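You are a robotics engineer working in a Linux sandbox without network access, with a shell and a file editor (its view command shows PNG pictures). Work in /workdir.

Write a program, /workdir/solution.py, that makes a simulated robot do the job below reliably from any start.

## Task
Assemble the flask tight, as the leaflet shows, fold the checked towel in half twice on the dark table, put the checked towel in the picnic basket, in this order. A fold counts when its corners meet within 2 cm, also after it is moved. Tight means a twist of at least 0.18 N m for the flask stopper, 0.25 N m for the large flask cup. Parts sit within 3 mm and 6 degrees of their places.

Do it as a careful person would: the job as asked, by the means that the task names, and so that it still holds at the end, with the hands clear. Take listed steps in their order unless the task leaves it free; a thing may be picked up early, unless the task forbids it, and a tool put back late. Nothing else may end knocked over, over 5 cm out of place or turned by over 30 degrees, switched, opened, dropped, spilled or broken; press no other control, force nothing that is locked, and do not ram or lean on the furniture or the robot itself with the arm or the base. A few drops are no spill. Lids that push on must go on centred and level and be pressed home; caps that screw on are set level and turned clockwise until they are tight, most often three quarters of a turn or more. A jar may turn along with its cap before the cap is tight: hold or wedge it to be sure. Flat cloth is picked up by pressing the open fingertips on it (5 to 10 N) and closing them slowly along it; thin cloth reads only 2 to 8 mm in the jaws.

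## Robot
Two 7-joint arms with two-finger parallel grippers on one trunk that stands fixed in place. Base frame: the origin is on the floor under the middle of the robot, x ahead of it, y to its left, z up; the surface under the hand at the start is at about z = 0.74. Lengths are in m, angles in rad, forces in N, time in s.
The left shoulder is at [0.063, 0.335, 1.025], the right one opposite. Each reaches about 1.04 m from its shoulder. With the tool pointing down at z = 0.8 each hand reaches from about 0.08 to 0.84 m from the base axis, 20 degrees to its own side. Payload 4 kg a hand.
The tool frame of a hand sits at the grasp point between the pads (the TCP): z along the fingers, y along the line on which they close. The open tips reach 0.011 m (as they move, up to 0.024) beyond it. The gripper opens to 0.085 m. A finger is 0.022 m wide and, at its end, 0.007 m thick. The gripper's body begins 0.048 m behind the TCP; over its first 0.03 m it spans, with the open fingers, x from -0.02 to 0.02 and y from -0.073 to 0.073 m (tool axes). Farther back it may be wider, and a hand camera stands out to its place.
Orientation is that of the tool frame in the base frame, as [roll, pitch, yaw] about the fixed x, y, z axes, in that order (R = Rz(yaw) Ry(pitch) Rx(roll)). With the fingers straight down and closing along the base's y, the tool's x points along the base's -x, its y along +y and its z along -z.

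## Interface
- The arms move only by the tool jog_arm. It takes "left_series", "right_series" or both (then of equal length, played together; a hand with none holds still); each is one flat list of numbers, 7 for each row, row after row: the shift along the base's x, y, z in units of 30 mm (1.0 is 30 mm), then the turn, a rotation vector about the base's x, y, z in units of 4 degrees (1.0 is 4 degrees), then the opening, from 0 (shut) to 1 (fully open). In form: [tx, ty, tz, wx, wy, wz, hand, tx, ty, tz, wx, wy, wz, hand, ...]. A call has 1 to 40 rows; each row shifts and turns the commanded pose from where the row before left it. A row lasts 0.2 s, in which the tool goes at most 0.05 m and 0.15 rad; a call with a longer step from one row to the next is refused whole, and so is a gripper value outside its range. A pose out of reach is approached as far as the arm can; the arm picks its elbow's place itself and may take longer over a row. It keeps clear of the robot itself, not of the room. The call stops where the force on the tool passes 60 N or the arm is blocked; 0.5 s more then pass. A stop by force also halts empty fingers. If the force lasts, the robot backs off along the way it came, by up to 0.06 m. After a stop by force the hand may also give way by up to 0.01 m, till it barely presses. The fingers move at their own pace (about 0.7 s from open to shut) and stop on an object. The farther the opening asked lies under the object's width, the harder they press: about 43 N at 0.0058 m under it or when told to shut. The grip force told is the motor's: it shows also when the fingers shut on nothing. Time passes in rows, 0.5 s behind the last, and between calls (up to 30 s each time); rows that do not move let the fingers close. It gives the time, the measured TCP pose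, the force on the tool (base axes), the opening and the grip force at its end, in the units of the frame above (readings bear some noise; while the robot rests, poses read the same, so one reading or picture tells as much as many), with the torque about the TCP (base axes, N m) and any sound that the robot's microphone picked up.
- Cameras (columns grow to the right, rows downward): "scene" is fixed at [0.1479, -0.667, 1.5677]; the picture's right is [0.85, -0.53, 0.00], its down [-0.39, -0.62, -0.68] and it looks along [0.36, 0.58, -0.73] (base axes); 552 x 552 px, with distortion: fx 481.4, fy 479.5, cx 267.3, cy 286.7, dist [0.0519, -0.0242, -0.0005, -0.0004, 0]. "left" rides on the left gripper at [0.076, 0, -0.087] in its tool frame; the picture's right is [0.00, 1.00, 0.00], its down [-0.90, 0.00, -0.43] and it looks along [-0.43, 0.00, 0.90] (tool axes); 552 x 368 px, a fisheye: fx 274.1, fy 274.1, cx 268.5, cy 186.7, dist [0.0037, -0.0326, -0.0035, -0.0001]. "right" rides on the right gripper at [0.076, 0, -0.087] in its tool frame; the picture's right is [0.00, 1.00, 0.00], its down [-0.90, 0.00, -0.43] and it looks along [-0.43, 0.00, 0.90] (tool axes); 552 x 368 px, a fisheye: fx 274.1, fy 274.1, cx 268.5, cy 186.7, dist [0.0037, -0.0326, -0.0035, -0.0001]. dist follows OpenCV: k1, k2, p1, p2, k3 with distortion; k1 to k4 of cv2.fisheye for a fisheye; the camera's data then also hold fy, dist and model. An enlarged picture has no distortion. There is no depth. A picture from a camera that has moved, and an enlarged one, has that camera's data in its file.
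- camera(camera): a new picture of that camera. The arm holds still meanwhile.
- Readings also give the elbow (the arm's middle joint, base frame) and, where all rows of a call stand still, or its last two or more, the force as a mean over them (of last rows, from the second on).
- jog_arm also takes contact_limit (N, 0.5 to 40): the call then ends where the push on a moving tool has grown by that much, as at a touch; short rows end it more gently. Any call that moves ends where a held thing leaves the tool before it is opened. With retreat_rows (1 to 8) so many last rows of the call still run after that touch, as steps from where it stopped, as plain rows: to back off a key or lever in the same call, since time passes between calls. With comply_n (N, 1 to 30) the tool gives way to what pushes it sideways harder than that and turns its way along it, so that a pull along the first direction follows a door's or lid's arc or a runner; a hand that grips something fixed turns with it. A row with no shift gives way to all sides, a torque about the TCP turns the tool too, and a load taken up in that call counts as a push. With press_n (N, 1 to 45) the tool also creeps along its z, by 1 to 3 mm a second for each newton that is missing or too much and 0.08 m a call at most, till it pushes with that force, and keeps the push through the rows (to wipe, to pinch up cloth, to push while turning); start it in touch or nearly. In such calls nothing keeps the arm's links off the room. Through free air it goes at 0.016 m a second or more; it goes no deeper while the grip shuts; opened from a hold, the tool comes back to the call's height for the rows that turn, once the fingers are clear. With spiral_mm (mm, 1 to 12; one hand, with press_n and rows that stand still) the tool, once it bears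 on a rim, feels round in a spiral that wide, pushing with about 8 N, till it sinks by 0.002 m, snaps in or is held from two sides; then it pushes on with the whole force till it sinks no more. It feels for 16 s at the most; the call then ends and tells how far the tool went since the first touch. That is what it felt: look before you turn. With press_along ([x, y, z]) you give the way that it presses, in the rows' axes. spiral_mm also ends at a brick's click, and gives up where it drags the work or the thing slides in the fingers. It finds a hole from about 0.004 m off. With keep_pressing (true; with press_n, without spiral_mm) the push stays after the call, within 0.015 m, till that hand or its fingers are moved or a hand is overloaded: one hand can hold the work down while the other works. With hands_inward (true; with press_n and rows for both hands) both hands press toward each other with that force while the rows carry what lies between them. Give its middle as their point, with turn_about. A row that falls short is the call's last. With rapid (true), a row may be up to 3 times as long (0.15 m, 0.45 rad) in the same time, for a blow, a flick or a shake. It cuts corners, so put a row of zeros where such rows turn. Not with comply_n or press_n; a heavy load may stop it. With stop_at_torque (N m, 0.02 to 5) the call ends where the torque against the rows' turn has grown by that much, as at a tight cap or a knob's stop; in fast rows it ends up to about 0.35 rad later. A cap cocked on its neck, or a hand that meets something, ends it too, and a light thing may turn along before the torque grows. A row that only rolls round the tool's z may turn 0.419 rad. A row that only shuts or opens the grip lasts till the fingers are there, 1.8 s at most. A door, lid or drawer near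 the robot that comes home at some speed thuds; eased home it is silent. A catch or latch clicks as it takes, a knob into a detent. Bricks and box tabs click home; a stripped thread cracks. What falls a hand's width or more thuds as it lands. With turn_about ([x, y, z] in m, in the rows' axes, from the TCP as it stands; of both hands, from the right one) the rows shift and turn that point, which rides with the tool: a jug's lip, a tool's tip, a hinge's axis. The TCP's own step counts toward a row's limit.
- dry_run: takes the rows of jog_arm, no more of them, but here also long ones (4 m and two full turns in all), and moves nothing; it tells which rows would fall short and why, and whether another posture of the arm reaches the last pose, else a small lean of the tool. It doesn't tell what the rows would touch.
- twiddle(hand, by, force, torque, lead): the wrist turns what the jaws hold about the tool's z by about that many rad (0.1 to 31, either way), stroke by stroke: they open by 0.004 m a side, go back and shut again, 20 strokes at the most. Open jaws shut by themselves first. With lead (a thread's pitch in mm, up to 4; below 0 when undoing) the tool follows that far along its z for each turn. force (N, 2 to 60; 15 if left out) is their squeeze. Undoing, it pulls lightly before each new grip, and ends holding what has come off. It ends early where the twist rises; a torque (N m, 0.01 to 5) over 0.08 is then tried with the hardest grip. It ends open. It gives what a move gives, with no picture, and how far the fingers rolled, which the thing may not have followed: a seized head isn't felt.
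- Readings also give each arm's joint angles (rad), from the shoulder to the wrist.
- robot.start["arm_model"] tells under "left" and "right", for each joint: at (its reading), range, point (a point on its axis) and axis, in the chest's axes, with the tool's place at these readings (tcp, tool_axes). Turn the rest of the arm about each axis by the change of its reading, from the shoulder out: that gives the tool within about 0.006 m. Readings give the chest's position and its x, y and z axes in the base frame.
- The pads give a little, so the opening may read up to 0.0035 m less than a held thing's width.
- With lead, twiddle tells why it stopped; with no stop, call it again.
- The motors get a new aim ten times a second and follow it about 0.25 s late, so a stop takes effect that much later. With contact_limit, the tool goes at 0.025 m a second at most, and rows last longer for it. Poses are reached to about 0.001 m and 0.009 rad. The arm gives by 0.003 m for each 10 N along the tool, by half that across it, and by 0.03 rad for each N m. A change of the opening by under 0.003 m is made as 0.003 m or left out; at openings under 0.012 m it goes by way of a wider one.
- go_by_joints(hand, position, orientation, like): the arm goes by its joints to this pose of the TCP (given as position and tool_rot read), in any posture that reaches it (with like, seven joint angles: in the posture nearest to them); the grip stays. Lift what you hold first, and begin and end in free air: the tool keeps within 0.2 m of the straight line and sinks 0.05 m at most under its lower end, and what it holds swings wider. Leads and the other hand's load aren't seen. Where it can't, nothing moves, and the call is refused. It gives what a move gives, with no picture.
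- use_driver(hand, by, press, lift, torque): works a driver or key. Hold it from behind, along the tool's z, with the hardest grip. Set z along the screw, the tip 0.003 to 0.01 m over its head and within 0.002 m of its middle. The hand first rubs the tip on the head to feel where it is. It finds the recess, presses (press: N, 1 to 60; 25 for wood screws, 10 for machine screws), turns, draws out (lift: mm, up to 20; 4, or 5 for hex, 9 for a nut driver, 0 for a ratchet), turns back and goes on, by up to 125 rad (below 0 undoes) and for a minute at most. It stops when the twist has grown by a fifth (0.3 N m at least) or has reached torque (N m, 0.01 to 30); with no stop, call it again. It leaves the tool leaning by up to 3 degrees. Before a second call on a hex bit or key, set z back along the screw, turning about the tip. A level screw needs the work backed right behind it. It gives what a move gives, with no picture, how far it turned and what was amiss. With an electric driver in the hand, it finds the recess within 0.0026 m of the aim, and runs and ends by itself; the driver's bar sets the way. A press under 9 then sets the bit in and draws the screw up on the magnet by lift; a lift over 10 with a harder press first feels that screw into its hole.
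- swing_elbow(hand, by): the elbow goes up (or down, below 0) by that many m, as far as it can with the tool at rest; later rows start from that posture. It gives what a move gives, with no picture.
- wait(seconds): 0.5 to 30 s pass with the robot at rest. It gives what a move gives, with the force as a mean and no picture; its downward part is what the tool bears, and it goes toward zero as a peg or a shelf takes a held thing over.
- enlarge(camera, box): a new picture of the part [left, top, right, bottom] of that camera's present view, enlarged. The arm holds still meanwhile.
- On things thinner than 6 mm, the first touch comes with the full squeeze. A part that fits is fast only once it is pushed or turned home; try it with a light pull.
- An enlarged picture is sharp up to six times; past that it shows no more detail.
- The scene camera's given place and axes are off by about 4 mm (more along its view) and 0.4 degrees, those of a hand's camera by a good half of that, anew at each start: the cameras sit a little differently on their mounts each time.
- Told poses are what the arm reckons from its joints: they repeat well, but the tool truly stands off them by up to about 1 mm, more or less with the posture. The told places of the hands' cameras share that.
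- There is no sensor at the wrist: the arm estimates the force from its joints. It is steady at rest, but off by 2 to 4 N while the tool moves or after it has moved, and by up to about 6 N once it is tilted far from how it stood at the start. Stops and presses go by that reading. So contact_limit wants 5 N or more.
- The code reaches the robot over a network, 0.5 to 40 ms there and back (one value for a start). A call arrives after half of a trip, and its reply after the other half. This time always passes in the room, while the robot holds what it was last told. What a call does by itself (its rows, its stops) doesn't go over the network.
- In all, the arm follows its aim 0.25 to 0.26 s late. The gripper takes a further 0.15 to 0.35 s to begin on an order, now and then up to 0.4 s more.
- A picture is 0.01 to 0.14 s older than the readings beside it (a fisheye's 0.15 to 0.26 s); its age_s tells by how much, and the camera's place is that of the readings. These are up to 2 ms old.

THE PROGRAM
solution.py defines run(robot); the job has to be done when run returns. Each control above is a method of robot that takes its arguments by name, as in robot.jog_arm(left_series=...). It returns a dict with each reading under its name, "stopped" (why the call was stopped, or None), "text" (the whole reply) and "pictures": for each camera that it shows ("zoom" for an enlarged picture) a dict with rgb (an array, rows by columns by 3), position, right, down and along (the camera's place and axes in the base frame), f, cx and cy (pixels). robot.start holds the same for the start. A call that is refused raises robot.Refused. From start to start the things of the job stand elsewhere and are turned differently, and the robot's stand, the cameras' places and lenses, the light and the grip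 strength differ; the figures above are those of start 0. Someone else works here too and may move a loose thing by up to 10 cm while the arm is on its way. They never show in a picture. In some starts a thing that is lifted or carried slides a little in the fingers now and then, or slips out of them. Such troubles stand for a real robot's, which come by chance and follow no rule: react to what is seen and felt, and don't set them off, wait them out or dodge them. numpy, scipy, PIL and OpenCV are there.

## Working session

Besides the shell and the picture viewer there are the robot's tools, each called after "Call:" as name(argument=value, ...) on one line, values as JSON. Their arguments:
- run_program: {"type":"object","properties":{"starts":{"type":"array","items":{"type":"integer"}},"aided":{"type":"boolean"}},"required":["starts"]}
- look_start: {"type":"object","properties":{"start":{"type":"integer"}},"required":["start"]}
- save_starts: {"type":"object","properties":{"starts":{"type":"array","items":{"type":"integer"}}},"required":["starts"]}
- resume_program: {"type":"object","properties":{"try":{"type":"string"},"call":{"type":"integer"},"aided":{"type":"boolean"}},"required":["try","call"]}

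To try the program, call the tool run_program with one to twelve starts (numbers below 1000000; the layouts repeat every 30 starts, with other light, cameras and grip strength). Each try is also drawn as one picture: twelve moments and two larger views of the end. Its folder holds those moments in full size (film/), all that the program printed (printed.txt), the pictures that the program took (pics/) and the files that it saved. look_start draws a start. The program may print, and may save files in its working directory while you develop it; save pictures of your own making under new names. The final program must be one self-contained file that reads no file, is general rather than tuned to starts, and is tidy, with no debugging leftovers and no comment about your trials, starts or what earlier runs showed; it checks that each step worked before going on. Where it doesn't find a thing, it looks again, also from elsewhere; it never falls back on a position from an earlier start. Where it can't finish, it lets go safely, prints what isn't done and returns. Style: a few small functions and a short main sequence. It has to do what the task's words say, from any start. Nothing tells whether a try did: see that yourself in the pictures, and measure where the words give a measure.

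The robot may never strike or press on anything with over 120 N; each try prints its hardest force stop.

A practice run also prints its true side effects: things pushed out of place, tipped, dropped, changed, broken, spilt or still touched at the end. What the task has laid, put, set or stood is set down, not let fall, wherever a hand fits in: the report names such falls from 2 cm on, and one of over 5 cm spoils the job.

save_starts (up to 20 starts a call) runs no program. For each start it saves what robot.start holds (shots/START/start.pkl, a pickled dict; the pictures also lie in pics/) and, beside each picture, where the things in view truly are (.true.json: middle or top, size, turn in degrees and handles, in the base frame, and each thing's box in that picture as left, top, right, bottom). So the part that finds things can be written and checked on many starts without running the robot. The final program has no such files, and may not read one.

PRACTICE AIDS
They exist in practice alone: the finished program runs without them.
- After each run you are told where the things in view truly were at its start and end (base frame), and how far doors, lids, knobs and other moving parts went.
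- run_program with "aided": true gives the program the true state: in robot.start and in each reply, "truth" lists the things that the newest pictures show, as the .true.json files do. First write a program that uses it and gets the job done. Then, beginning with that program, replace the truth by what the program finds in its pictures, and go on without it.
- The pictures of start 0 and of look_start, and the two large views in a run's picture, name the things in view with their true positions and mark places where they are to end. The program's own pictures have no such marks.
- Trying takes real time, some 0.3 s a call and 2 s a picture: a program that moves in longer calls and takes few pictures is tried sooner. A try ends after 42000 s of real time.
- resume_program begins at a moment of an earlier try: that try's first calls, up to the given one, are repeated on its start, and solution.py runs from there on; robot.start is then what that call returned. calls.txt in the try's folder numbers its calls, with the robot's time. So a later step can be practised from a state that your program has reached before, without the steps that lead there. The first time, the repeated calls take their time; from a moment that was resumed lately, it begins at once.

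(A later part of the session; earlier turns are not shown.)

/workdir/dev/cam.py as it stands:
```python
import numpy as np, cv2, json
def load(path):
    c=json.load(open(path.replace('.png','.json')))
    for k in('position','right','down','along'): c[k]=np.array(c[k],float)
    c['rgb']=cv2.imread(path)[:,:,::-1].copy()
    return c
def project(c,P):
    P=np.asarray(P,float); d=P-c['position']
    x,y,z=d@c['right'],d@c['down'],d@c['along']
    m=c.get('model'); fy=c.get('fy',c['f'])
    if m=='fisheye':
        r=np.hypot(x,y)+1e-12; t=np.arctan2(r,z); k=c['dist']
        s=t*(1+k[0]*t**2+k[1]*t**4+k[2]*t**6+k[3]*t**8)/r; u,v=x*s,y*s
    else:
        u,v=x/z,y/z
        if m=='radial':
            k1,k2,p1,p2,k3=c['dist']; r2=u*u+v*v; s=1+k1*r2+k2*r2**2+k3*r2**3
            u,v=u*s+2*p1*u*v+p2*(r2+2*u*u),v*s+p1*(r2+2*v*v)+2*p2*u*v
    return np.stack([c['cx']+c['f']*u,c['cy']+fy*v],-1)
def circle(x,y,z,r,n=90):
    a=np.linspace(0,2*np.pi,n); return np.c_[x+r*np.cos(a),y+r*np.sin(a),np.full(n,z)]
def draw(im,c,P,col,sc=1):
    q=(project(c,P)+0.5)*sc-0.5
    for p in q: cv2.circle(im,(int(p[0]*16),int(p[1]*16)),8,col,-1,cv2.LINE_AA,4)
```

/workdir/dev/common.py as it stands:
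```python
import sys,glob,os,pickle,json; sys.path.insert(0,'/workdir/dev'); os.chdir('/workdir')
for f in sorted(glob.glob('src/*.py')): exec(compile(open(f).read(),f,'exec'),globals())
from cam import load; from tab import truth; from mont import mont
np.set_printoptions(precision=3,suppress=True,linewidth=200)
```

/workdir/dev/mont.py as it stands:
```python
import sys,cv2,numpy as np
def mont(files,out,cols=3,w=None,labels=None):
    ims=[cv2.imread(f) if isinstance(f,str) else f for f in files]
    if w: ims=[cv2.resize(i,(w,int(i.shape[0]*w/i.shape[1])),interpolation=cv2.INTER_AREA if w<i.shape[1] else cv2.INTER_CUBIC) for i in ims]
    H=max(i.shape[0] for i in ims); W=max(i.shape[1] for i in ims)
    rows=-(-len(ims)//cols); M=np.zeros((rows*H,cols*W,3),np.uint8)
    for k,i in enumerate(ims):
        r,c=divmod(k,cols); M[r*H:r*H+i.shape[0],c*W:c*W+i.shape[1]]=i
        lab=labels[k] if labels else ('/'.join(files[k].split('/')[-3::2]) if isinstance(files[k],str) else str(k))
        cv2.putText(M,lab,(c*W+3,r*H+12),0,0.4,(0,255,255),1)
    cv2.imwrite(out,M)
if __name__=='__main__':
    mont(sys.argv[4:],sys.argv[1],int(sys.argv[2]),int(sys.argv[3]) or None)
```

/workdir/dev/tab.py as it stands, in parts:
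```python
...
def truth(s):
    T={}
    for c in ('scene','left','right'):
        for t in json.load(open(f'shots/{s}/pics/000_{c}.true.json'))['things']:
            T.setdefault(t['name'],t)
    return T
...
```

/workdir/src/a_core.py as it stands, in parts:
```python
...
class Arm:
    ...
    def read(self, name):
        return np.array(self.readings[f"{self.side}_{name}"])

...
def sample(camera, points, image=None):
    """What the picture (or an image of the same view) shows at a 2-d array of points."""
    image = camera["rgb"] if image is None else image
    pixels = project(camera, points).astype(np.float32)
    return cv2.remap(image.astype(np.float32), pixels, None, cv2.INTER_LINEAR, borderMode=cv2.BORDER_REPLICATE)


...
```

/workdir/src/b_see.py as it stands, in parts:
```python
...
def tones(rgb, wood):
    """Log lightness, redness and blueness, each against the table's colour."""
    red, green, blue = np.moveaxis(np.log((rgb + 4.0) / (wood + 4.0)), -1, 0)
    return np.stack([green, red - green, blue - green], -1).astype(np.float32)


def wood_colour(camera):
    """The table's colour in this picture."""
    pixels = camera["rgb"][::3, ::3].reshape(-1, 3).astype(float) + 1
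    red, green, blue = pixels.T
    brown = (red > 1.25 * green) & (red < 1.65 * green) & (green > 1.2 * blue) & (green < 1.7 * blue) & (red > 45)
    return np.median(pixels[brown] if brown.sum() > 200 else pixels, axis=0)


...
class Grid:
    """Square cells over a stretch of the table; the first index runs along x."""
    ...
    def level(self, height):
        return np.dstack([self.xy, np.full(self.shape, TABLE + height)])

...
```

Call:
run_program(starts=[1,16,17,18,21,28], aided=true)

```text
start 1: the program crashed; ended at 133 s after 58 calls; force stops 3, the hardest at 74 N; side effects: none; picture: runs/021_start1/film.png
truly, at the start (base frame, m): tea flask middle [0.44, 0.211, 0.821], turned 138.0 degrees; cork sleeve middle [0.559, 0.097, 0.77], turned 79.0 degrees; grip band middle [0.665, 0.183, 0.749], turned 174.0 degrees; shoulder ring middle [0.39, 0.114, 0.745], turned 108.0 degrees; leaf infuser middle [0.386, -0.065, 0.765], turned -173.0 degrees; stopper seal middle [0.5, -0.141, 0.746], turned 47.0 degrees; small flask cup middle [0.373, -0.194, 0.764], turned -40.0 degrees; flask stopper middle [0.64, -0.054, 0.751], turned 54.0 degrees; large flask cup middle [0.544, -0.048, 0.771], turned 141.0 degrees; checked towel middle [0.413, -0.38, 0.762], its own corners [[0.421, -0.325, 0.741], [0.503, -0.482, 0.748], [0.432, -0.397, 0.789], [0.371, -0.274, 0.741]], 27% lying open; dark table top [0.53, 0.16, 0.74], turned -90.0 degrees; picnic basket top [0.5, -0.69, 0.745], turned -90.0 degrees; flask leaflet middle [0.714, -0.353, 0.883], turned -89.0 degrees; picnic basket middle [0.5, -0.69, 0.767], turned -90.0 degrees
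truly, at the end (base frame, m): 
Traceback (most recent call last):
  File "solution.py", line 954, in run
    scene(L); mid=np.array(tru(L,'checked towel')['centre'][:2])
                           ~~~~~~~~~~~~~~~~~~~~~~^^^^^^^^^^
TypeError: 'NoneType' object is not subscriptable

start 16: the program crashed; ended at 132 s after 58 calls; force stops 4, the hardest at 79 N; side effects: none; picture: runs/021_start16/film.png
truly, at the start (base frame, m): tea flask middle [0.568, 0.369, 0.821], turned -153.0 degrees; cork sleeve middle [0.55, 0.044, 0.77], turned 85.0 degrees; grip band middle [0.439, 0.459, 0.749], turned -89.0 degrees; shoulder ring middle [0.398, 0.36, 0.745], turned -64.0 degrees; leaf infuser middle [0.496, 0.267, 0.765], turned -171.0 degrees; stopper seal middle [0.671, 0.3, 0.746], turned 101.0 degrees; small flask cup middle [0.46, 0.058, 0.764], turned 155.0 degrees; flask stopper middle [0.37, 0.17, 0.751], turned 26.0 degrees; large flask cup middle [0.468, 0.173, 0.771], turned 143.0 degrees; checked towel middle [0.447, -0.24, 0.762], its own corners [[0.447, -0.212, 0.741], [0.523, -0.366, 0.741], [0.454, -0.258, 0.809], [0.38, -0.13, 0.741]], 27% lying open; dark table top [0.53, 0.36, 0.74], turned -90.0 degrees; picnic basket top [0.44, -0.484, 0.745], turned -92.0 degrees; flask leaflet middle [0.714, -0.165, 0.883], turned -90.0 degrees; picnic basket middle [0.44, -0.484, 0.767], turned -92.0 degrees
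truly, at the end (base frame, m): 
Traceback (most recent call last):
  File "solution.py", line 954, in run
    scene(L); mid=np.array(tru(L,'checked towel')['centre'][:2])
                           ~~~~~~~~~~~~~~~~~~~~~~^^^^^^^^^^
TypeError: 'NoneType' object is not subscriptable

start 17: the program ran to its end; ended at 193 s after 96 calls; force stops 2, the hardest at 68 N; side effects: none; picture: runs/021_start17/film.png
truly, at the start (base frame, m): tea flask middle [0.514, -0.006, 0.821], turned -78.0 degrees; cork sleeve middle [0.386, 0.451, 0.77], turned 150.0 degrees; grip band middle [0.595, 0.31, 0.749], turned -57.0 degrees; shoulder ring middle [0.531, 0.112, 0.745], turned 73.0 degrees; leaf infuser middle [0.687, 0.191, 0.765], turned -102.0 degrees; stopper seal middle [0.313, 0.267, 0.746], turned 115.0 degrees; small flask cup middle [0.537, 0.222, 0.764], turned 0.0 degrees; flask stopper middle [0.399, 0.183, 0.751], turned -17.0 degrees; large flask cup middle [0.458, 0.346, 0.771], turned 149.0 degrees; checked towel middle [0.487, -0.207, 0.764], its own corners [[0.494, -0.179, 0.741], [0.558, -0.321, 0.745], [0.483, -0.218, 0.814], [0.444, -0.081, 0.741]], 26% lying open; dark table top [0.53, 0.36, 0.74], turned -90.0 degrees; picnic basket top [0.441, -0.488, 0.745], turned -86.0 degrees; flask leaflet middle [0.713, -0.164, 0.883], turned -89.0 degrees; picnic basket middle [0.441, -0.488, 0.767], turned -86.0 degrees
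truly, at the end (base frame, m): tea flask middle [0.619, 0.445, 0.768], turned 123.0 degrees; cork sleeve middle [0.753, 0.566, 0.771], turned 132.0 degrees; grip band middle [0.565, 0.265, 0.749], turned -90.0 degrees; shoulder ring middle [0.589, 0.55, 0.79], turned 122.0 degrees; leaf infuser middle [0.783, 0.076, 0.756], turned 15.0 degrees; stopper seal middle [0.663, 0.598, 0.746], turned 162.0 degrees; small flask cup middle [0.775, 0.745, 0.764], turned -2.0 degrees; flask stopper middle [0.788, 0.281, 0.757], turned 84.0 degrees; large flask cup middle [0.661, 0.667, 0.771], turned 177.0 degrees; checked towel middle [0.583, 0.15, 0.749], its own corners [[0.429, 0.23, 0.741], [0.432, 0.151, 0.752], [0.671, 0.114, 0.762], [0.638, 0.349, 0.744]], 39% lying open; dark table top [0.53, 0.36, 0.74], turned -90.0 degrees; picnic basket top [0.441, -0.488, 0.745], turned -86.0 degrees; picnic basket middle [0.441, -0.488, 0.767], turned -86.0 degrees; red airlock middle [0.58, 0.493, 0.778], turned -90.0 degrees

start 18: the program ran to its end; ended at 195 s after 96 calls; force stops 0; side effects: ferment leaflet was pushed out of place; picture: runs/021_start18/film.png
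truly, at the start (base frame, m): tea flask middle [0.555, 0.114, 0.821], turned 180.0 degrees; cork sleeve middle [0.698, 0.335, 0.77], turned -180.0 degrees; grip band middle [0.491, 0.338, 0.749], turned 86.0 degrees; shoulder ring middle [0.68, 0.235, 0.745], turned 165.0 degrees; leaf infuser middle [0.579, 0.235, 0.765], turned -169.0 degrees; stopper seal middle [0.416, 0.083, 0.746], turned -172.0 degrees; small flask cup middle [0.405, 0.301, 0.764], turned -164.0 degrees; flask stopper middle [0.673, 0.085, 0.751], turned -81.0 degrees; large flask cup middle [0.444, 0.015, 0.771], turned -79.0 degrees; checked towel middle [0.521, -0.234, 0.761], its own corners [[0.55, -0.176, 0.741], [0.569, -0.349, 0.755], [0.521, -0.259, 0.781], [0.485, -0.125, 0.741]], 24% lying open; dark table top [0.58, 0.31, 0.74], turned -90.0 degrees; picnic basket top [0.543, -0.528, 0.745], turned -80.0 degrees; flask leaflet middle [0.743, -0.175, 0.883], turned -91.0 degrees
truly, at the end (base frame, m): tea flask middle [0.775, 0.391, 0.821], turned -156.0 degrees; cork sleeve middle [0.772, 0.48, 0.77], turned -169.0 degrees; grip band middle [0.711, 0.476, 0.749], turned 97.0 degrees; shoulder ring middle [0.717, 0.518, 0.756], turned -6.0 degrees; leaf infuser middle [0.812, 0.505, 0.756], turned -130.0 degrees; stopper seal middle [0.416, 0.083, 0.746], turned -172.0 degrees; small flask cup middle [0.405, 0.301, 0.764], turned -164.0 degrees; flask stopper middle [0.673, 0.085, 0.751], turned -81.0 degrees; large flask cup middle [0.448, 0.012, 0.771], turned -67.0 degrees; checked towel middle [0.435, -0.034, 0.745], its own corners [[0.305, -0.11, 0.612], [0.415, -0.079, 0.748], [0.697, 0.014, 0.741], [0.309, 0.057, 0.729]], 33% lying open; dark table top [0.58,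 0.31, 0.74], turned -90.0 degrees; picnic basket top [0.543, -0.528, 0.745], turned -80.0 degrees; picnic basket middle [0.543, -0.528, 0.767], turned -80.0 degrees; red airlock middle [0.63, 0.443, 0.778], turned -90.0 degrees

start 21: the program ran to its end; ended at 204 s after 99 calls; force stops 5, the hardest at 77 N; side effects: none; picture: runs/021_start21/film.png
truly, at the start (base frame, m): tea flask middle [0.706, -0.241, 0.821], turned 68.0 degrees; cork sleeve middle [0.659, -0.045, 0.77], turned 108.0 degrees; grip band middle [0.606, -0.37, 0.749], turned 127.0 degrees; shoulder ring middle [0.545, -0.215, 0.745], turned -152.0 degrees; leaf infuser middle [0.581, 0.064, 0.765], turned -137.0 degrees; stopper seal middle [0.597, -0.137, 0.746], turned -46.0 degrees; small flask cup middle [0.422, 0.036, 0.764], turned -177.0 degrees; flask stopper middle [0.462, -0.341, 0.751], turned 5.0 degrees; large flask cup middle [0.491, -0.037, 0.771], turned 13.0 degrees; checked towel middle [0.465, -0.547, 0.763], its own corners [[0.482, -0.486, 0.741], [0.564, -0.601, 0.792], [0.47, -0.572, 0.803], [0.427, -0.438, 0.741]], 25% lying open; dark table top [0.58, 0.01, 0.74], turned -90.0 degrees; picnic basket top [0.528, -0.856, 0.745], turned -90.0 degrees; flask leaflet middle [0.759, -0.511, 0.883], turned -90.0 degrees; red airlock middle [0.63, 0.143, 0.778], turned -90.0 degrees
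truly, at the end (base frame, m): tea flask middle [0.777, -0.191, 0.821], turned 68.0 degrees; cork sleeve middle [0.79, 0.177, 0.77], turned 132.0 degrees; grip band middle [0.704, -0.261, 0.749], turned 150.0 degrees; shoulder ring middle [0.716, 0.305, 0.769], turned 72.0 degrees; leaf infuser middle [0.578, 0.064, 0.756], turned -110.0 degrees; stopper seal middle [0.69, 0.177, 0.746], turned -15.0 degrees; small flask cup middle [0.794, 0.361, 0.766], turned 0.0 degrees; flask stopper middle [0.77, 0.225, 0.757], turned 90.0 degrees; checked towel middle [0.559, -0.132, 0.751], its own corners [[0.43, 0.085, 0.744], [0.425, -0.343, 0.741], [0.714, -0.307, 0.741], [0.685, 0.056, 0.752]], 83% lying open; dark table top [0.58, 0.01, 0.74], turned -90.0 degrees; picnic basket top [0.528, -0.856, 0.745], turned -90.0 degrees; flask leaflet middle [0.732, -0.532, 0.883], turned -103.0 degrees; red airlock middle [0.63, 0.143, 0.778], turned -90.0 degrees

start 28: the program ran to its end; ended at 198 s after 96 calls; force stops 1, the hardest at 60 N; side effects: none; picture: runs/021_start28/film.png
truly, at the start (base frame, m): tea flask middle [0.448, 0.072, 0.821], turned 151.0 degrees; cork sleeve middle [0.508, 0.412, 0.77], turned 4.0 degrees; grip band middle [0.629, -0.074, 0.749], turned 112.0 degrees; shoulder ring middle [0.67, 0.099, 0.745], turned 2.0 degrees; leaf infuser middle [0.575, 0.201, 0.765], turned 7.0 degrees; stopper seal middle [0.671, 0.318, 0.746], turned 19.0 degrees; small flask cup middle [0.434, 0.208, 0.764], turned 115.0 degrees; flask stopper middle [0.53, 0.103, 0.751], turned 58.0 degrees; large flask cup middle [0.385, 0.358, 0.771], turned -26.0 degrees; checked towel middle [0.476, -0.269, 0.761], its own corners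 [[0.486, -0.219, 0.741], [0.554, -0.373, 0.749], [0.485, -0.288, 0.79], [0.438, -0.16, 0.741]], 25% lying open; dark table top [0.58, 0.31, 0.74], turned -90.0 degrees; picnic basket top [0.541, -0.544, 0.745], turned -100.0 degrees; red airlock middle [0.63, 0.443, 0.778], turned -90.0 degrees; airlock bell middle [0.51, 0.5, 0.755], turned -90.0 degrees; yellow vented lid middle [0.415, 0.49, 0.75], turned -90.0 degrees; blue airlock middle [0.63, 0.505, 0.778], turned -90.0 degrees
truly, at the end (base frame, m): tea flask middle [0.738, 0.23, 0.769], turned -96.0 degrees; cork sleeve middle [0.791, 0.487, 0.77], turned 3.0 degrees; grip band middle [0.711, 0.488, 0.749], turned 158.0 degrees; shoulder ring middle [0.683, 0.521, 0.756], turned 179.0 degrees; leaf infuser middle [0.824, 0.574, 0.753], turned 93.0 degrees; small flask cup middle [0.434, 0.208, 0.764], turned 115.0 degrees; large flask cup middle [0.789, 0.607, 0.767], turned 123.0 degrees; checked towel middle [0.618, 0.115, 0.755], its own corners [[0.461, 0.224, 0.741], [0.473, 0.052, 0.741], [0.726, 0.083, 0.751], [0.678, 0.272, 0.742]], 42% lying open; dark table top [0.58, 0.31, 0.74], turned -90.0 degrees; picnic basket top [0.541, -0.544, 0.745], turned -100.0 degrees; picnic basket middle [0.541, -0.544, 0.767], turned -100.0 degrees; red airlock middle [0.629, 0.444, 0.778], turned -100.0 degrees
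```

```bash
cd /workdir && for s in 21 17 18 28; do echo == $s; cut -c1-200 runs/021_start$s/log.txt | grep -v '> taken'; done; python3 dev/mont.py pics/m.png 4 420 runs/021_start{21,17,18,28}/v0.png runs/021_start{21,17,18,28}/v1.png
```

```text
== 21
layout 21 [0.58, 0.01]
prelude done 144.4 150
 t 144.4 real 151 corners [[482, -486, 1], [564, -601, 52], [470, -572, 63], [427, -438, 1]] open 0.25 top 0.804 {}
v0 t 146.7 real 153 corners [[482, -486, 1], [564, -601, 52], [470, -572, 63], [427, -438, 1]] open 0.25 top 0.804 {}
  touch l t 155.6 [ 0.4208 -0.4506  0.7667] [-0.5  0.7  0. ] F [1.7, -0.6, 3.8] T [0.16, 0.24, -0.11] op 0.0304 0.0
      > stops so far: 5, the hardest at 77 N
  pinched l t 159.6 [ 0.4221 -0.4504  0.7666] [-0.49  0.71 -0.01] F [1.4, -1.3, -1.2] T [0.11, 0.0, -0.2] op 0.0015 39.4
      > stops so far: 5, the hardest at 77 N
drawn t 162.7 real 200 corners [[483, -490, 1], [566, -601, 51], [452, -571, 72], [425, -369, 41]] open 0.35 top 0.812 {}
  touch r t 167.1 [ 0.434  -0.5891  0.7684] [-0. -0.  0.] F [0.2, 0.4, 3.7] T [0.23, 0.18, 0.09] op 0.03 0.4
      > stops so far: 5, the hardest at 77 N
      > stopped in row 1 (right hand): the force on the tool changed by as much as was asked; the commanded pose now lies on the row's line, as far along as the tool got
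  pinched r t 171.8 [ 0.4346 -0.5905  0.7689] [-0.    0.01  0.  ] F [-0.4, -1.8, 6.7] T [0.19, 0.03, -0.05] op 0.0019 39.8
      > stops so far: 5, the hardest at 77 N
both t 171.8 real 253 corners [[483, -489, 1], [553, -612, 60], [451, -580, 4], [426, -369, 41]] open 0.35 top 0.806 {}
up t 177.2 real 286 corners [[434, -116, 88], [422, -454, 102], [463, -388, 367], [435, -179, 382]] open 0.21 top 1.139 {}
  up l t 177.2 [ 0.4416 -0.1794  1.1462] [0.   0.32 0.  ] F [1.0, -2.1, -1.7] T [0.42, 0.05, -0.09] op 0.0015 39.7
  up r t 177.2 [ 0.4488 -0.3991  1.1402] [-0.  0.  0.] F [-2.3, 0.6, 0.3] T [-0.14, -0.18, -0.13] op 0.0019 39.7
  taut l t 181.1 [ 0.4479 -0.109   1.1449] [-0.    0.06 -0.  ] F [0.1, -3.7, 0.2] T [0.12, 0.03, 0.1] op 0.0015 39.4
      > stops so far: 5, the hardest at 77 N
      > stopped in row 3 (right hand): the force on the tool changed by as much as was asked; the commanded pose now lies on the row's line, as far along as the tool got
  taut r t 181.1 [ 0.4489 -0.4685  1.1399] [-0. -0.  0.] F [-0.6, 3.9, 0.8] T [-0.07, -0.05, -0.09] op 0.0019 39.8
      > stops so far: 5, the hardest at 77 N
      > stopped in row 3 (right hand): the force on the tool changed by as much as was asked; the commanded pose now lies on the row's line, as far along as the tool got
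taut t 181.1 real 306 corners [[418, -117, 83], [423, -502, 99], [463, -458, 367], [435, -109, 383]] open 0.1 top 1.141 {}
span 0.3513
front t 183.8 real 321 corners [[282, 52, 80], [289, -346, 107], [314, -286, 371], [286, 57, 382]] open 0.1 top 1.145 {}
lowered t 185.6 real 332 corners [[268, 54, -79], [281, -332, -57], [314, -286, 211], [286, 57, 223]] open 0.1 top 0.985 {}
laid t 192.3 real 378 corners [[425, 86, 5], [424, -342, 1], [714, -305, 8], [684, 56, 7]] open 0.83 top 0.797 {}
  laid l t 192.3 [0.6976 0.0552 0.7685] [-0.  0.  0.] F [-0.6, -0.2, 1.4] T [0.07, -0.16, -0.09] op 0.0015 40.3
  laid r t 192.3 [ 0.7001 -0.2961  0.7818] [-0.  0.  0.] F [-8.9, -0.5, 21.0] T [0.13, -0.48, -0.1] op 0.0019 39.6
v1 t 203.8 real 407 corners [[430, 85, 4], [425, -343, 1], [714, -307, 1], [685, 56, 12]] open 0.83 top 0.797 {}
== 17
layout 17 [0.53, 0.36]
prelude done 126.8 141
 t 126.8 real 142 corners [[494, -179, 1], [558, -321, 5], [483, -218, 74], [444, -81, 1]] open 0.26 top 0.814 {}
v0 t 130.0 real 145 corners [[494, -179, 1], [558, -321, 5], [483, -218, 74], [444, -81, 1]] open 0.26 top 0.814 {}
  touch l t 140.5 [ 0.4509 -0.0978  0.7653] [-0.5 -0.   0. ] F [1.8, -1.3, 1.6] T [0.18, 0.07, 0.06] op 0.0304 0.8
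      > stops so far: 3, the hardest at 68 N
      > stopped in row 1 (left hand): the force on the tool changed by as much as was asked; the commanded pose now lies on the row's line, as far along as the tool got
  pinched l t 148.9 [ 0.4513 -0.0988  0.7655] [-0.51 -0.   -0.  ] F [0.6, 0.5, 6.9] T [-0.07, 0.03, -0.02] op 0.0021 7.4
      > stops so far: 3, the hardest at 68 N
drawn t 151.7 real 212 corners [[495, -180, 1], [557, -322, 4], [467, -202, 66], [437, -16, 34]] open 0.34 top 0.809 {}
  touch r t 157.2 [ 0.4489 -0.2202  0.7684] [0.01 0.   0.  ] F [1.0, -0.7, -0.7] T [0.08, 0.04, -0.02] op 0.0301 0.0
      > stops so far: 3, the hardest at 68 N
      > stopped in row 1 (right hand): the force on the tool changed by as much as was asked; the commanded pose now lies on the row's line, as far along as the tool got
  pinched r t 161.2 [ 0.4493 -0.2205  0.7681] [0.01 0.   0.  ] F [-0.3, -0.8, 7.1] T [-0.01, -0.09, -0.15] op 0.0049 22.9
      > stops so far: 3, the hardest at 68 N
both t 161.2 real 269 corners [[495, -181, 1], [557, -324, 1], [466, -218, 8], [437, -16, 34]] open 0.33 top 0.81 {}
up t 166.6 real 302 corners [[412, 55, 102], [427, -49, 115], [416, -48, 378], [385, 172, 372]] open 0.17 top 1.132 {}
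  up l t 166.6 [0.3989 0.1716 1.1389] [0. 0. 0.] F [1.4, -0.5, -0.1] T [0.14, 0.04, -0.01] op 0.0021 6.9
  up r t 166.6 [ 0.3991 -0.0499  1.1387] [0.01 0.   0.  ] F [0.6, -0.4, -1.4] T [0.1, 0.1, -0.05] op 0.0046 23.2
  taut l t 168.4 [0.3995 0.1933 1.1389] [ 0.  0. -0.] F [-0.1, -2.5, 0.2] T [-0.12, -0.19, 0.02] op 0.0021 7.0
      > stops so far: 3, the hardest at 68 N
      > stopped in row 2 (right hand): the force on the tool changed by as much as was asked; the commanded pose now lies on the row's line, as far along as the tool got
  taut r t 168.4 [ 0.3989 -0.0712  1.1392] [ 0. -0.  0.] F [0.5, 2.5, -2.0] T [0.05, 0.02, 0.02] op 0.0046 22.6
      > stops so far: 3, the hardest at 68 N
      > stopped in row 2 (right hand): the force on the tool changed by as much as was asked; the commanded pose now lies on the row's line, as far along as the tool got
taut t 168.4 real 312 corners [[413, 83, 134], [426, -67, 115], [416, -69, 378], [386, 194, 372]] open 0.18 top 1.132 {}
span 0.2564
front t 171.2 real 328 corners [[267, 249, 134], [274, 107, 119], [267, 103, 383], [236, 359, 377]] open 0.17 top 1.137 {}
lowered t 172.9 real 340 corners [[248, 244, -22], [284, 97, 3], [267, 103, 223], [236, 359, 216]] open 0.17 top 0.977 {}
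laid t 178.6 real 379 corners [[429, 230, 1], [432, 151, 13], [666, 103, 15], [636, 359, 5]] open 0.38 top 0.788 {}
  laid l t 178.6 [0.6489 0.3583 0.7719] [0. 0. 0.] F [0.5, 0.4, 0.9] T [-0.29, -0.14, 0.03] op 0.0021 6.6
  laid r t 178.6 [0.6484 0.1014 0.7753] [0.   0.06 0.  ] F [0.9, 1.5, 2.2] T [0.05, 0.15, 0.02] op 0.0046 22.7
v1 t 192.7 real 410 corners [[429, 230, 1], [432, 151, 12], [671, 114, 22], [638, 349, 4]] open 0.39 top 0.789 {}
== 18
layout 18 [0.58, 0.31]
prelude done 129.7 126
 t 129.7 real 127 corners [[550, -176, 1], [569, -349, 15], [521, -259, 41], [485, -125, 1]] open 0.24 top 0.801 {}
v0 t 132.9 real 130 corners [[550, -176, 1], [569, -349, 15], [521, -259, 41], [485, -125, 1]] open 0.24 top 0.801 {}
  touch l t 142.8 [ 0.4921 -0.1434  0.7678] [-0.5  0.  -0. ] F [-0.3, -0.3, 2.3] T [-0.07, -0.16, 0.03] op 0.0304 0.0
      > stops so far: 2
      > stopped in row 1 (left hand): the force on the tool changed by as much as was asked; the commanded pose now lies on the row's line, as far along as the tool got
  pinched l t 147.0 [ 0.4913 -0.1443  0.7678] [-0.5  0.  -0. ] F [-0.9, -1.0, 6.7] T [-0.13, -0.02, 0.22] op 0.0 20.8
      > stops so far: 2
drawn t 150.6 real 173 corners [[551, -176, 1], [568, -350, 14], [522, -257, 40], [495, -96, 1]] open 0.26 top 0.802 {}
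  touch r t 155.4 [ 0.5044 -0.2743  0.7689] [ 0. -0. -0.] F [-0.4, 0.2, 1.5] T [-0.12, 0.05, 0.18] op 0.03 0.3
      > stops so far: 2
      > stopped in row 1 (right hand): the force on the tool changed by as much as was asked; the commanded pose now lies on the row's line, as far along as the tool got
  pinched r t 160.2 [ 0.5046 -0.2745  0.7689] [-0.   -0.    0.01] F [-1.6, -0.9, 7.8] T [0.1, -0.08, 0.21] op 0.0088 22.8
      > stops so far: 2
both t 160.2 real 234 corners [[552, -177, 1], [565, -354, 8], [522, -270, 4], [495, -96, 1]] open 0.25 top 0.797 {}
up t 164.9 real 261 corners [[543, -169, 8], [409, -148, 100], [467, -90, 353], [429, -10, 1]] open 0.14 top 1.119 {}
  up l t 164.9 [0.4496 0.122  1.1387] [0. 0. 0.] F [-0.9, 1.0, 0.9] T [-0.26, -0.18, 0.25] op 0.0 21.3
  up r t 164.9 [ 0.4484 -0.1014  1.1401] [-0.  0.  0.] F [-0.7, 0.6, -1.1] T [-0.16, -0.06, 0.19] op 0.002 5.9
  taut l t 168.6 [0.4496 0.2023 1.1392] [0. 0. 0.] F [-0.2, -0.8, 0.2] T [0.05, -0.13, 0.07] op 0.0 21.7
      > stops so far: 2
  taut r t 168.6 [ 0.4484 -0.1813  1.14  ] [-0.  0.  0.] F [-0.6, 0.4, -1.7] T [-0.1, -0.07, 0.25] op 0.002 5.8
      > stops so far: 2
taut t 168.6 real 278 corners [[542, -167, 1], [434, -227, 100], [466, -170, 353], [360, -74, 8]] open 0.15 top 1.119 {}
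span 0.3756
front t 171.3 real 291 corners [[448, -140, 6], [262, -53, 99], [318, 1, 353], [322, 88, 3]] open 0.17 top 1.119 {}
lowered t 173.1 real 300 corners [[436, -115, 3], [249, -57, -60], [316, 2, 191], [331, 70, -52]] open 0.16 top 0.959 {}
laid t 180.3 real 347 corners [[291, -112, -123], [418, -78, 8], [702, 5, 1], [308, 52, -14]] open 0.32 top 0.807 {}
  laid l t 180.3 [0.7001 0.3707 0.7673] [0. 0. 0.] F [-0.5, -0.3, 1.7] T [-0.1, -0.21, 0.05] op 0.0 21.0
  laid r t 180.3 [ 0.6904 -0.0061  0.7914] [-0.  0.  0.] F [-42.9, -4.7, -1.9] T [0.3, -3.71, -0.13] op 0.002 6.0
v1 t 194.5 real 371 corners [[305, -110, -128], [415, -79, 8], [697, 14, 1], [309, 57, -11]] open 0.33 top 0.808 {}
== 28
layout 28 [0.58, 0.31]
prelude done 129.6 135
 t 129.6 real 136 corners [[486, -219, 1], [554, -373, 9], [485, -288, 50], [438, -160, 1]] open 0.25 top 0.801 {}
v0 t 132.8 real 139 corners [[486, -219, 1], [554, -373, 9], [485, -288, 50], [438, -160, 1]] open 0.25 top 0.801 {}
  touch l t 141.3 [ 0.4441 -0.1777  0.765 ] [-0.5 -0.   0. ] F [-1.1, 0.6, 0.6] T [-0.1, -0.16, 0.11] op 0.03 0.0
      > stops so far: 3, the hardest at 60 N
      > stopped in row 1 (left hand): the force on the tool changed by as much as was asked; the commanded pose now lies on the row's line, as far along as the tool got
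  pinched l t 150.2 [ 0.4431 -0.1786  0.7654] [-0.5  0.  -0. ] F [-1.9, -0.5, 6.9] T [-0.07, -0.1, 0.01] op 0.0023 9.5
      > stops so far: 3, the hardest at 60 N
drawn t 153.1 real 210 corners [[486, -219, 1], [556, -373, 7], [471, -269, 44], [431, -97, 34]] open 0.33 top 0.806 {}
  touch r t 157.7 [ 0.4523 -0.2866  0.7675] [ 0.   -0.   -0.01] F [-0.6, 0.7, 3.9] T [-0.15, 0.01, -0.06] op 0.03 0.4
      > stops so far: 3, the hardest at 60 N
      > stopped in row 1 (right hand): the force on the tool changed by as much as was asked; the commanded pose now lies on the row's line, as far along as the tool got
  pinched r t 167.2 [ 0.4537 -0.2875  0.7681] [ 0.01  0.01 -0.01] F [0.6, 0.3, 7.0] T [-0.28, 0.11, -0.04] op 0.0071 9.3
      > stops so far: 3, the hardest at 60 N
both t 167.2 real 325 corners [[486, -218, 1], [546, -374, 4], [479, -284, 22], [431, -97, 34]] open 0.32 top 0.806 {}
up t 172.2 real 365 corners [[469, 36, 113], [454, -120, 120], [477, -92, 391], [438, 123, 373]] open 0.19 top 1.149 {}
  up l t 172.2 [0.4498 0.1225 1.1374] [0. 0. 0.] F [-1.0, -0.1, -1.4] T [-0.14, -0.29, 0.03] op 0.0023 10.2
  up r t 172.2 [ 0.4484 -0.1008  1.1407] [0.01 0.   0.  ] F [2.2, 0.4, -0.2] T [-0.11, 0.29, -0.09] op 0.0023 21.4
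  taut l t 173.9 [0.45   0.1399 1.1378] [ 0.   -0.   -0.01] F [-0.1, -1.8, -0.3] T [-0.17, -0.04, -0.01] op 0.0023 22.0
      > stops so far: 3, the hardest at 60 N
      > stopped in row 1 (right hand): the force on the tool changed by as much as was asked; the commanded pose now lies on the row's line, as far along as the tool got
  taut r t 173.9 [ 0.4487 -0.1174  1.1408] [ 0.   -0.01  0.01] F [0.5, 3.2, 0.1] T [-0.01, 0.0, -0.06] op 0.0027 22.0
      > stops so far: 3, the hardest at 60 N
      > stopped in row 1 (right hand): the force on the tool changed by as much as was asked; the commanded pose now lies on the row's line, as far along as the tool got
taut t 173.9 real 377 corners [[464, 50, 132], [455, -126, 119], [477, -109, 391], [438, 140, 373]] open 0.17 top 1.149 {}
span 0.2489
front t 176.7 real 395 corners [[304, 218, 131], [299, 47, 122], [328, 64, 394], [288, 305, 379]] open 0.16 top 1.152 {}
lowered t 178.5 real 407 corners [[306, 219, -29], [305, 52, -13], [328, 64, 234], [288, 305, 219]] open 0.17 top 0.992 {}
laid t 184.5 real 461 corners [[464, 225, 1], [473, 52, 1], [727, 68, 27], [688, 302, 14]] open 0.42 top 0.796 {}
  laid l t 184.5 [0.6995 0.3018 0.7782] [0. 0. 0.] F [-6.0, -3.0, 9.3] T [-0.34, 0.01, 0.08] op 0.0023 21.9
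  laid r t 184.5 [0.6969 0.0606 0.7761] [0.   0.12 0.  ] F [2.3, 8.7, 4.6] T [0.03, 0.35, -0.1] op 0.0027 22.0
v1 t 197.9 real 499 corners [[461, 224, 1], [473, 52, 1], [726, 83, 11], [678, 272, 2]] open 0.42 top 0.802 {}
```

View /workdir/pics/m.png

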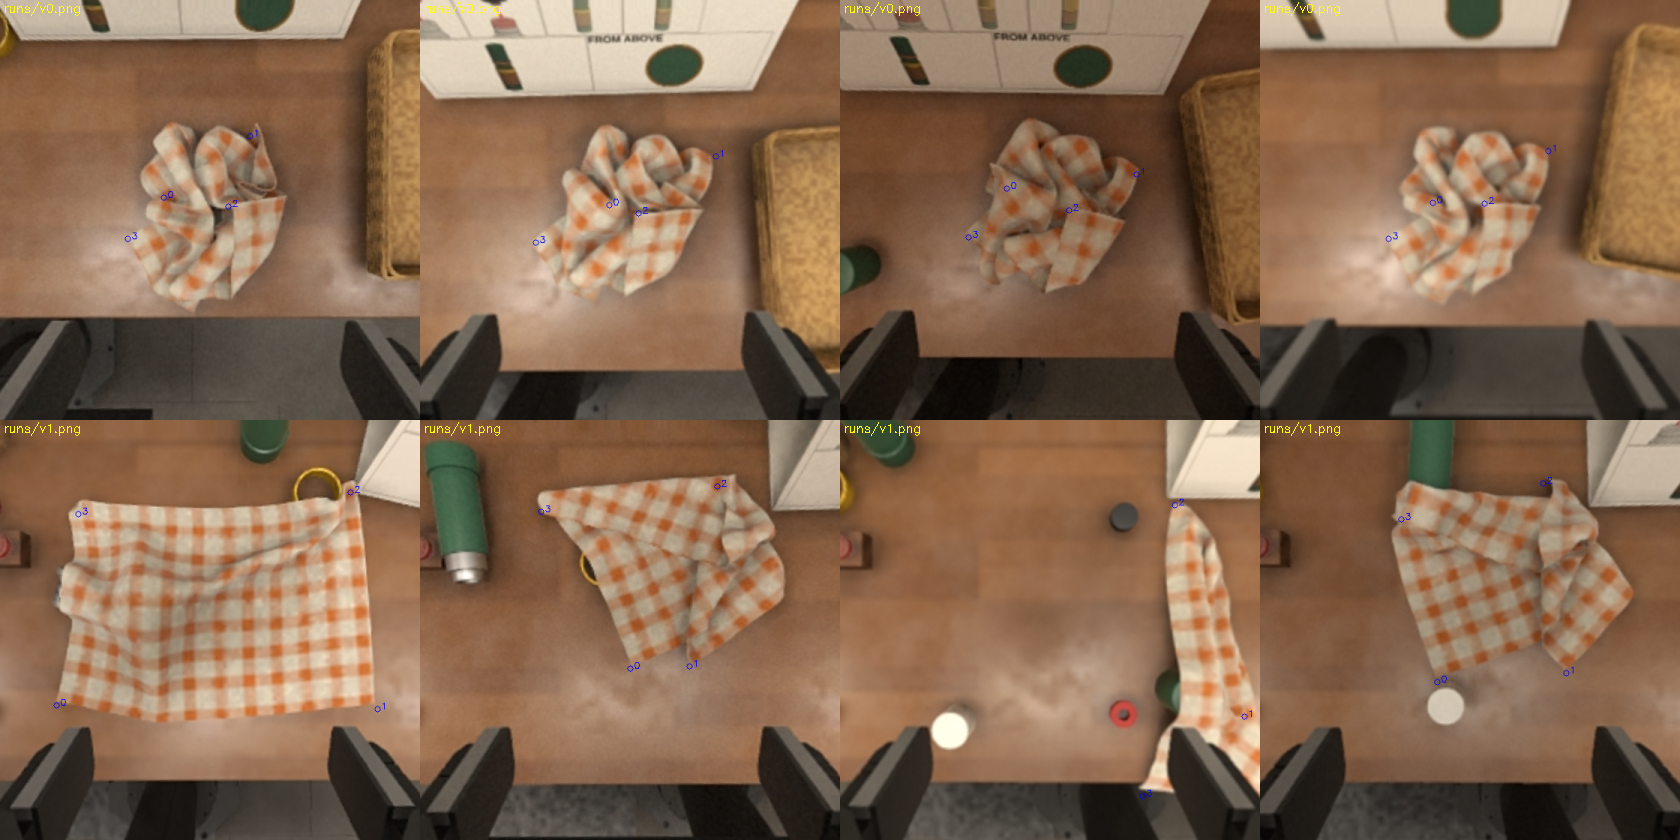

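```bash
cd /workdir
ls runs/021_start21/pics | tail; cat > dev/t10.py <<'E'
exec(open('dev/common.py').read())
ims=[]
for s in (21,17,28):
    f=[f for f in sorted(glob.glob(f'runs/021_start{s}/pics/*_left.png'))][-1]; v=load(f); cx,cy=truth(s)['dark table']['top'][:2]
    g=Grid((cx-0.3,cy-0.42),(cx+0.2,cy+0.14),0.001); rgb=sample(v,g.level(0.001)); w=wood_colour(v); t=tones(rgb,w); print(s,w)
    show=lambda a:np.ascontiguousarray(a[::-1,::-1]).clip(0,255).astype(np.uint8)
    ims+=[show(rgb[...,::-1])]+[cv2.applyColorMap(show(128+k*t[...,i]),cv2.COLORMAP_JET) for i,k in enumerate((150,300,300))]
mont(ims,'pics/m.png',4,420)
E
python3 dev/t10.py
```

```text
108_scene.json
108_scene.png
110_scene.json
110_scene.png
112_scene.json
112_scene.png
116_scene.json
116_scene.png
124_left.json
124_left.png
21 [150. 108.  80.]
17 [143. 102.  74.]
28 [128.  90.  64.]
```

View /workdir/pics/m.png

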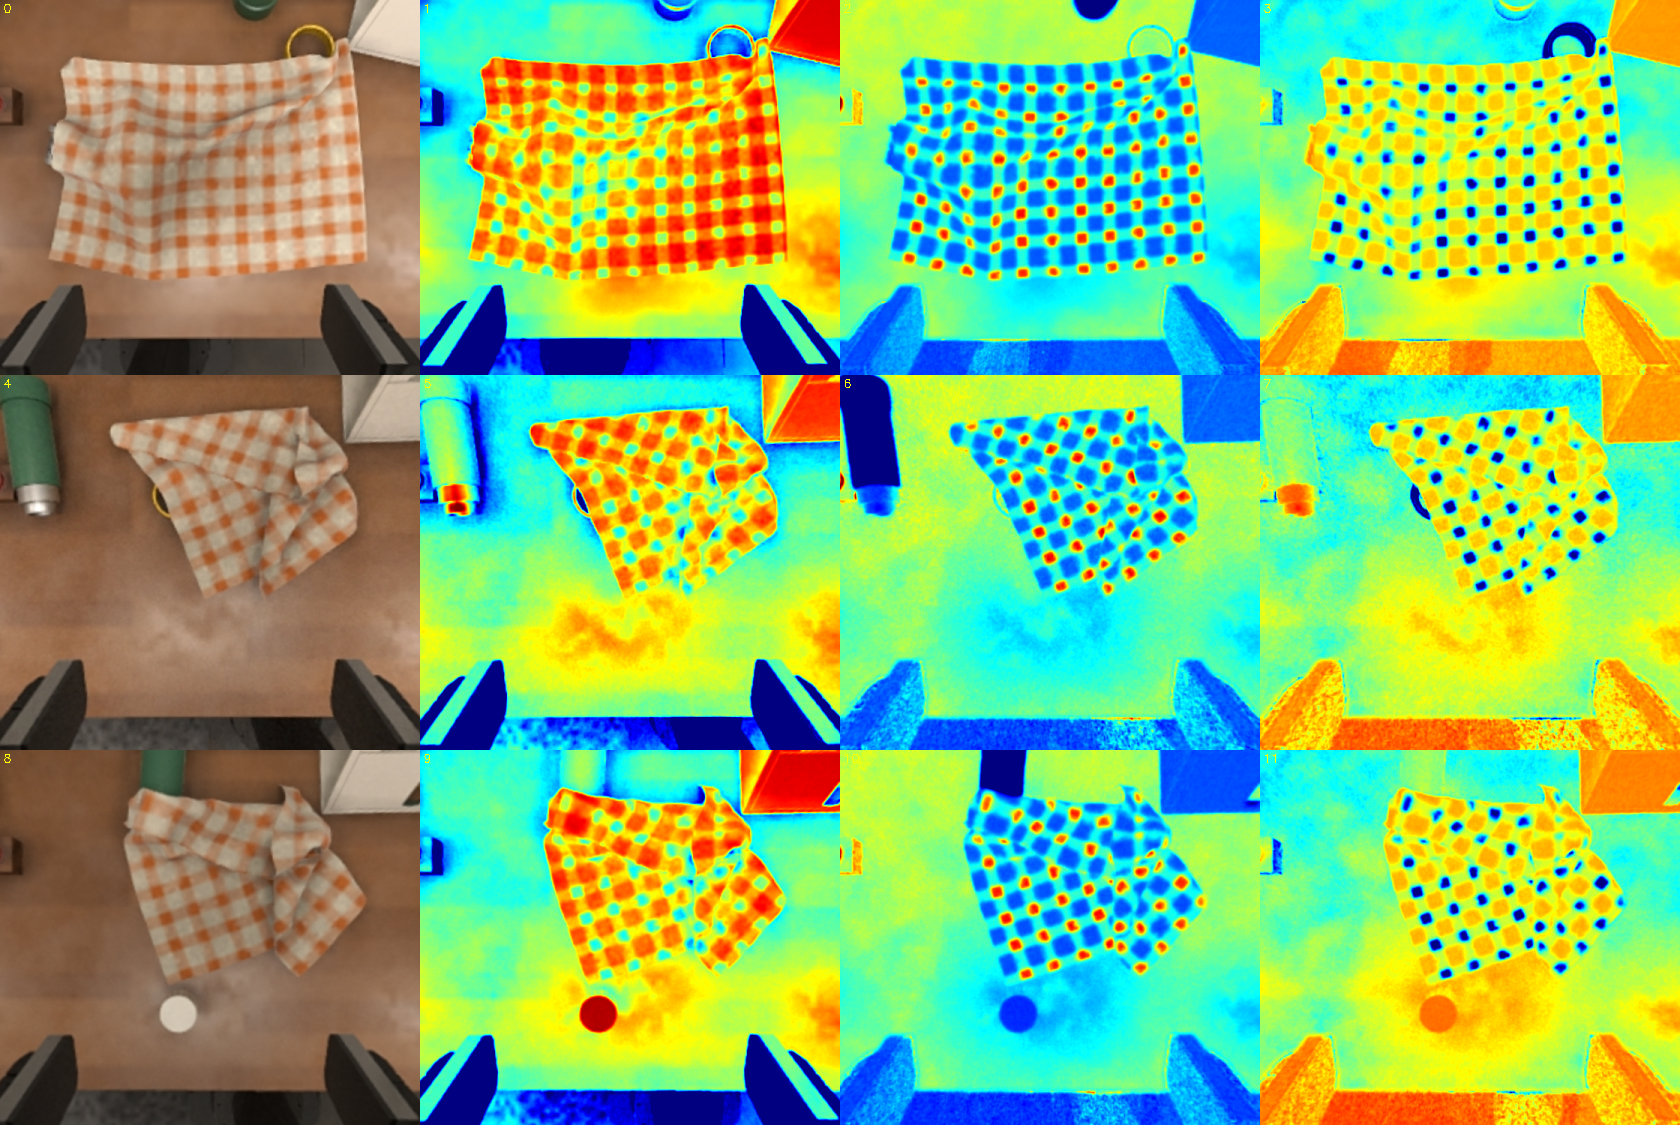

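```bash
cd /workdir && cat > dev/t10.py <<'E'
exec(open('dev/common.py').read())
import PIL.Image
ims=[]
for s in (21,17,28):
    f=[f for f in sorted(glob.glob(f'runs/021_start{s}/pics/*_left.png'))][-1]; v=load(f); cx,cy=truth(s)['dark table']['top'][:2]
    g=Grid((cx-0.3,cy-0.42),(cx+0.2,cy+0.14),0.001); rgb=sample(v,g.level(0.001)); w=wood_colour(v); t=tones(cv2.GaussianBlur(rgb,(0,0),1.2),w); print(s,w)
    show=lambda a:np.ascontiguousarray(a[::-1,::-1]).clip(0,255).astype(np.uint8)
    ims+=[cv2.applyColorMap(show(128-900*(t[...,1]+k*t[...,2])),cv2.COLORMAP_JET) for k in (0.8,1.0)]
    for (a,b) in ((1,2),(1,0)):
        H=np.histogram2d(t[60:400,60:,b].ravel(),t[60:400,60:,a].ravel(),bins=250,range=[[-.5,.5] if b else [-.8,.8],[-.5,.5]])[0]
        ims.append(cv2.resize(cv2.applyColorMap((np.log1p(H)*36).clip(0,255).astype(np.uint8)[::-1],cv2.COLORMAP_HOT),(500,500)))
mont(ims,'pics/m.png',4,420)
E
python3 dev/t10.py
```

```text
21 [150. 108.  80.]
17 [143. 102.  74.]
28 [128.  90.  64.]
```

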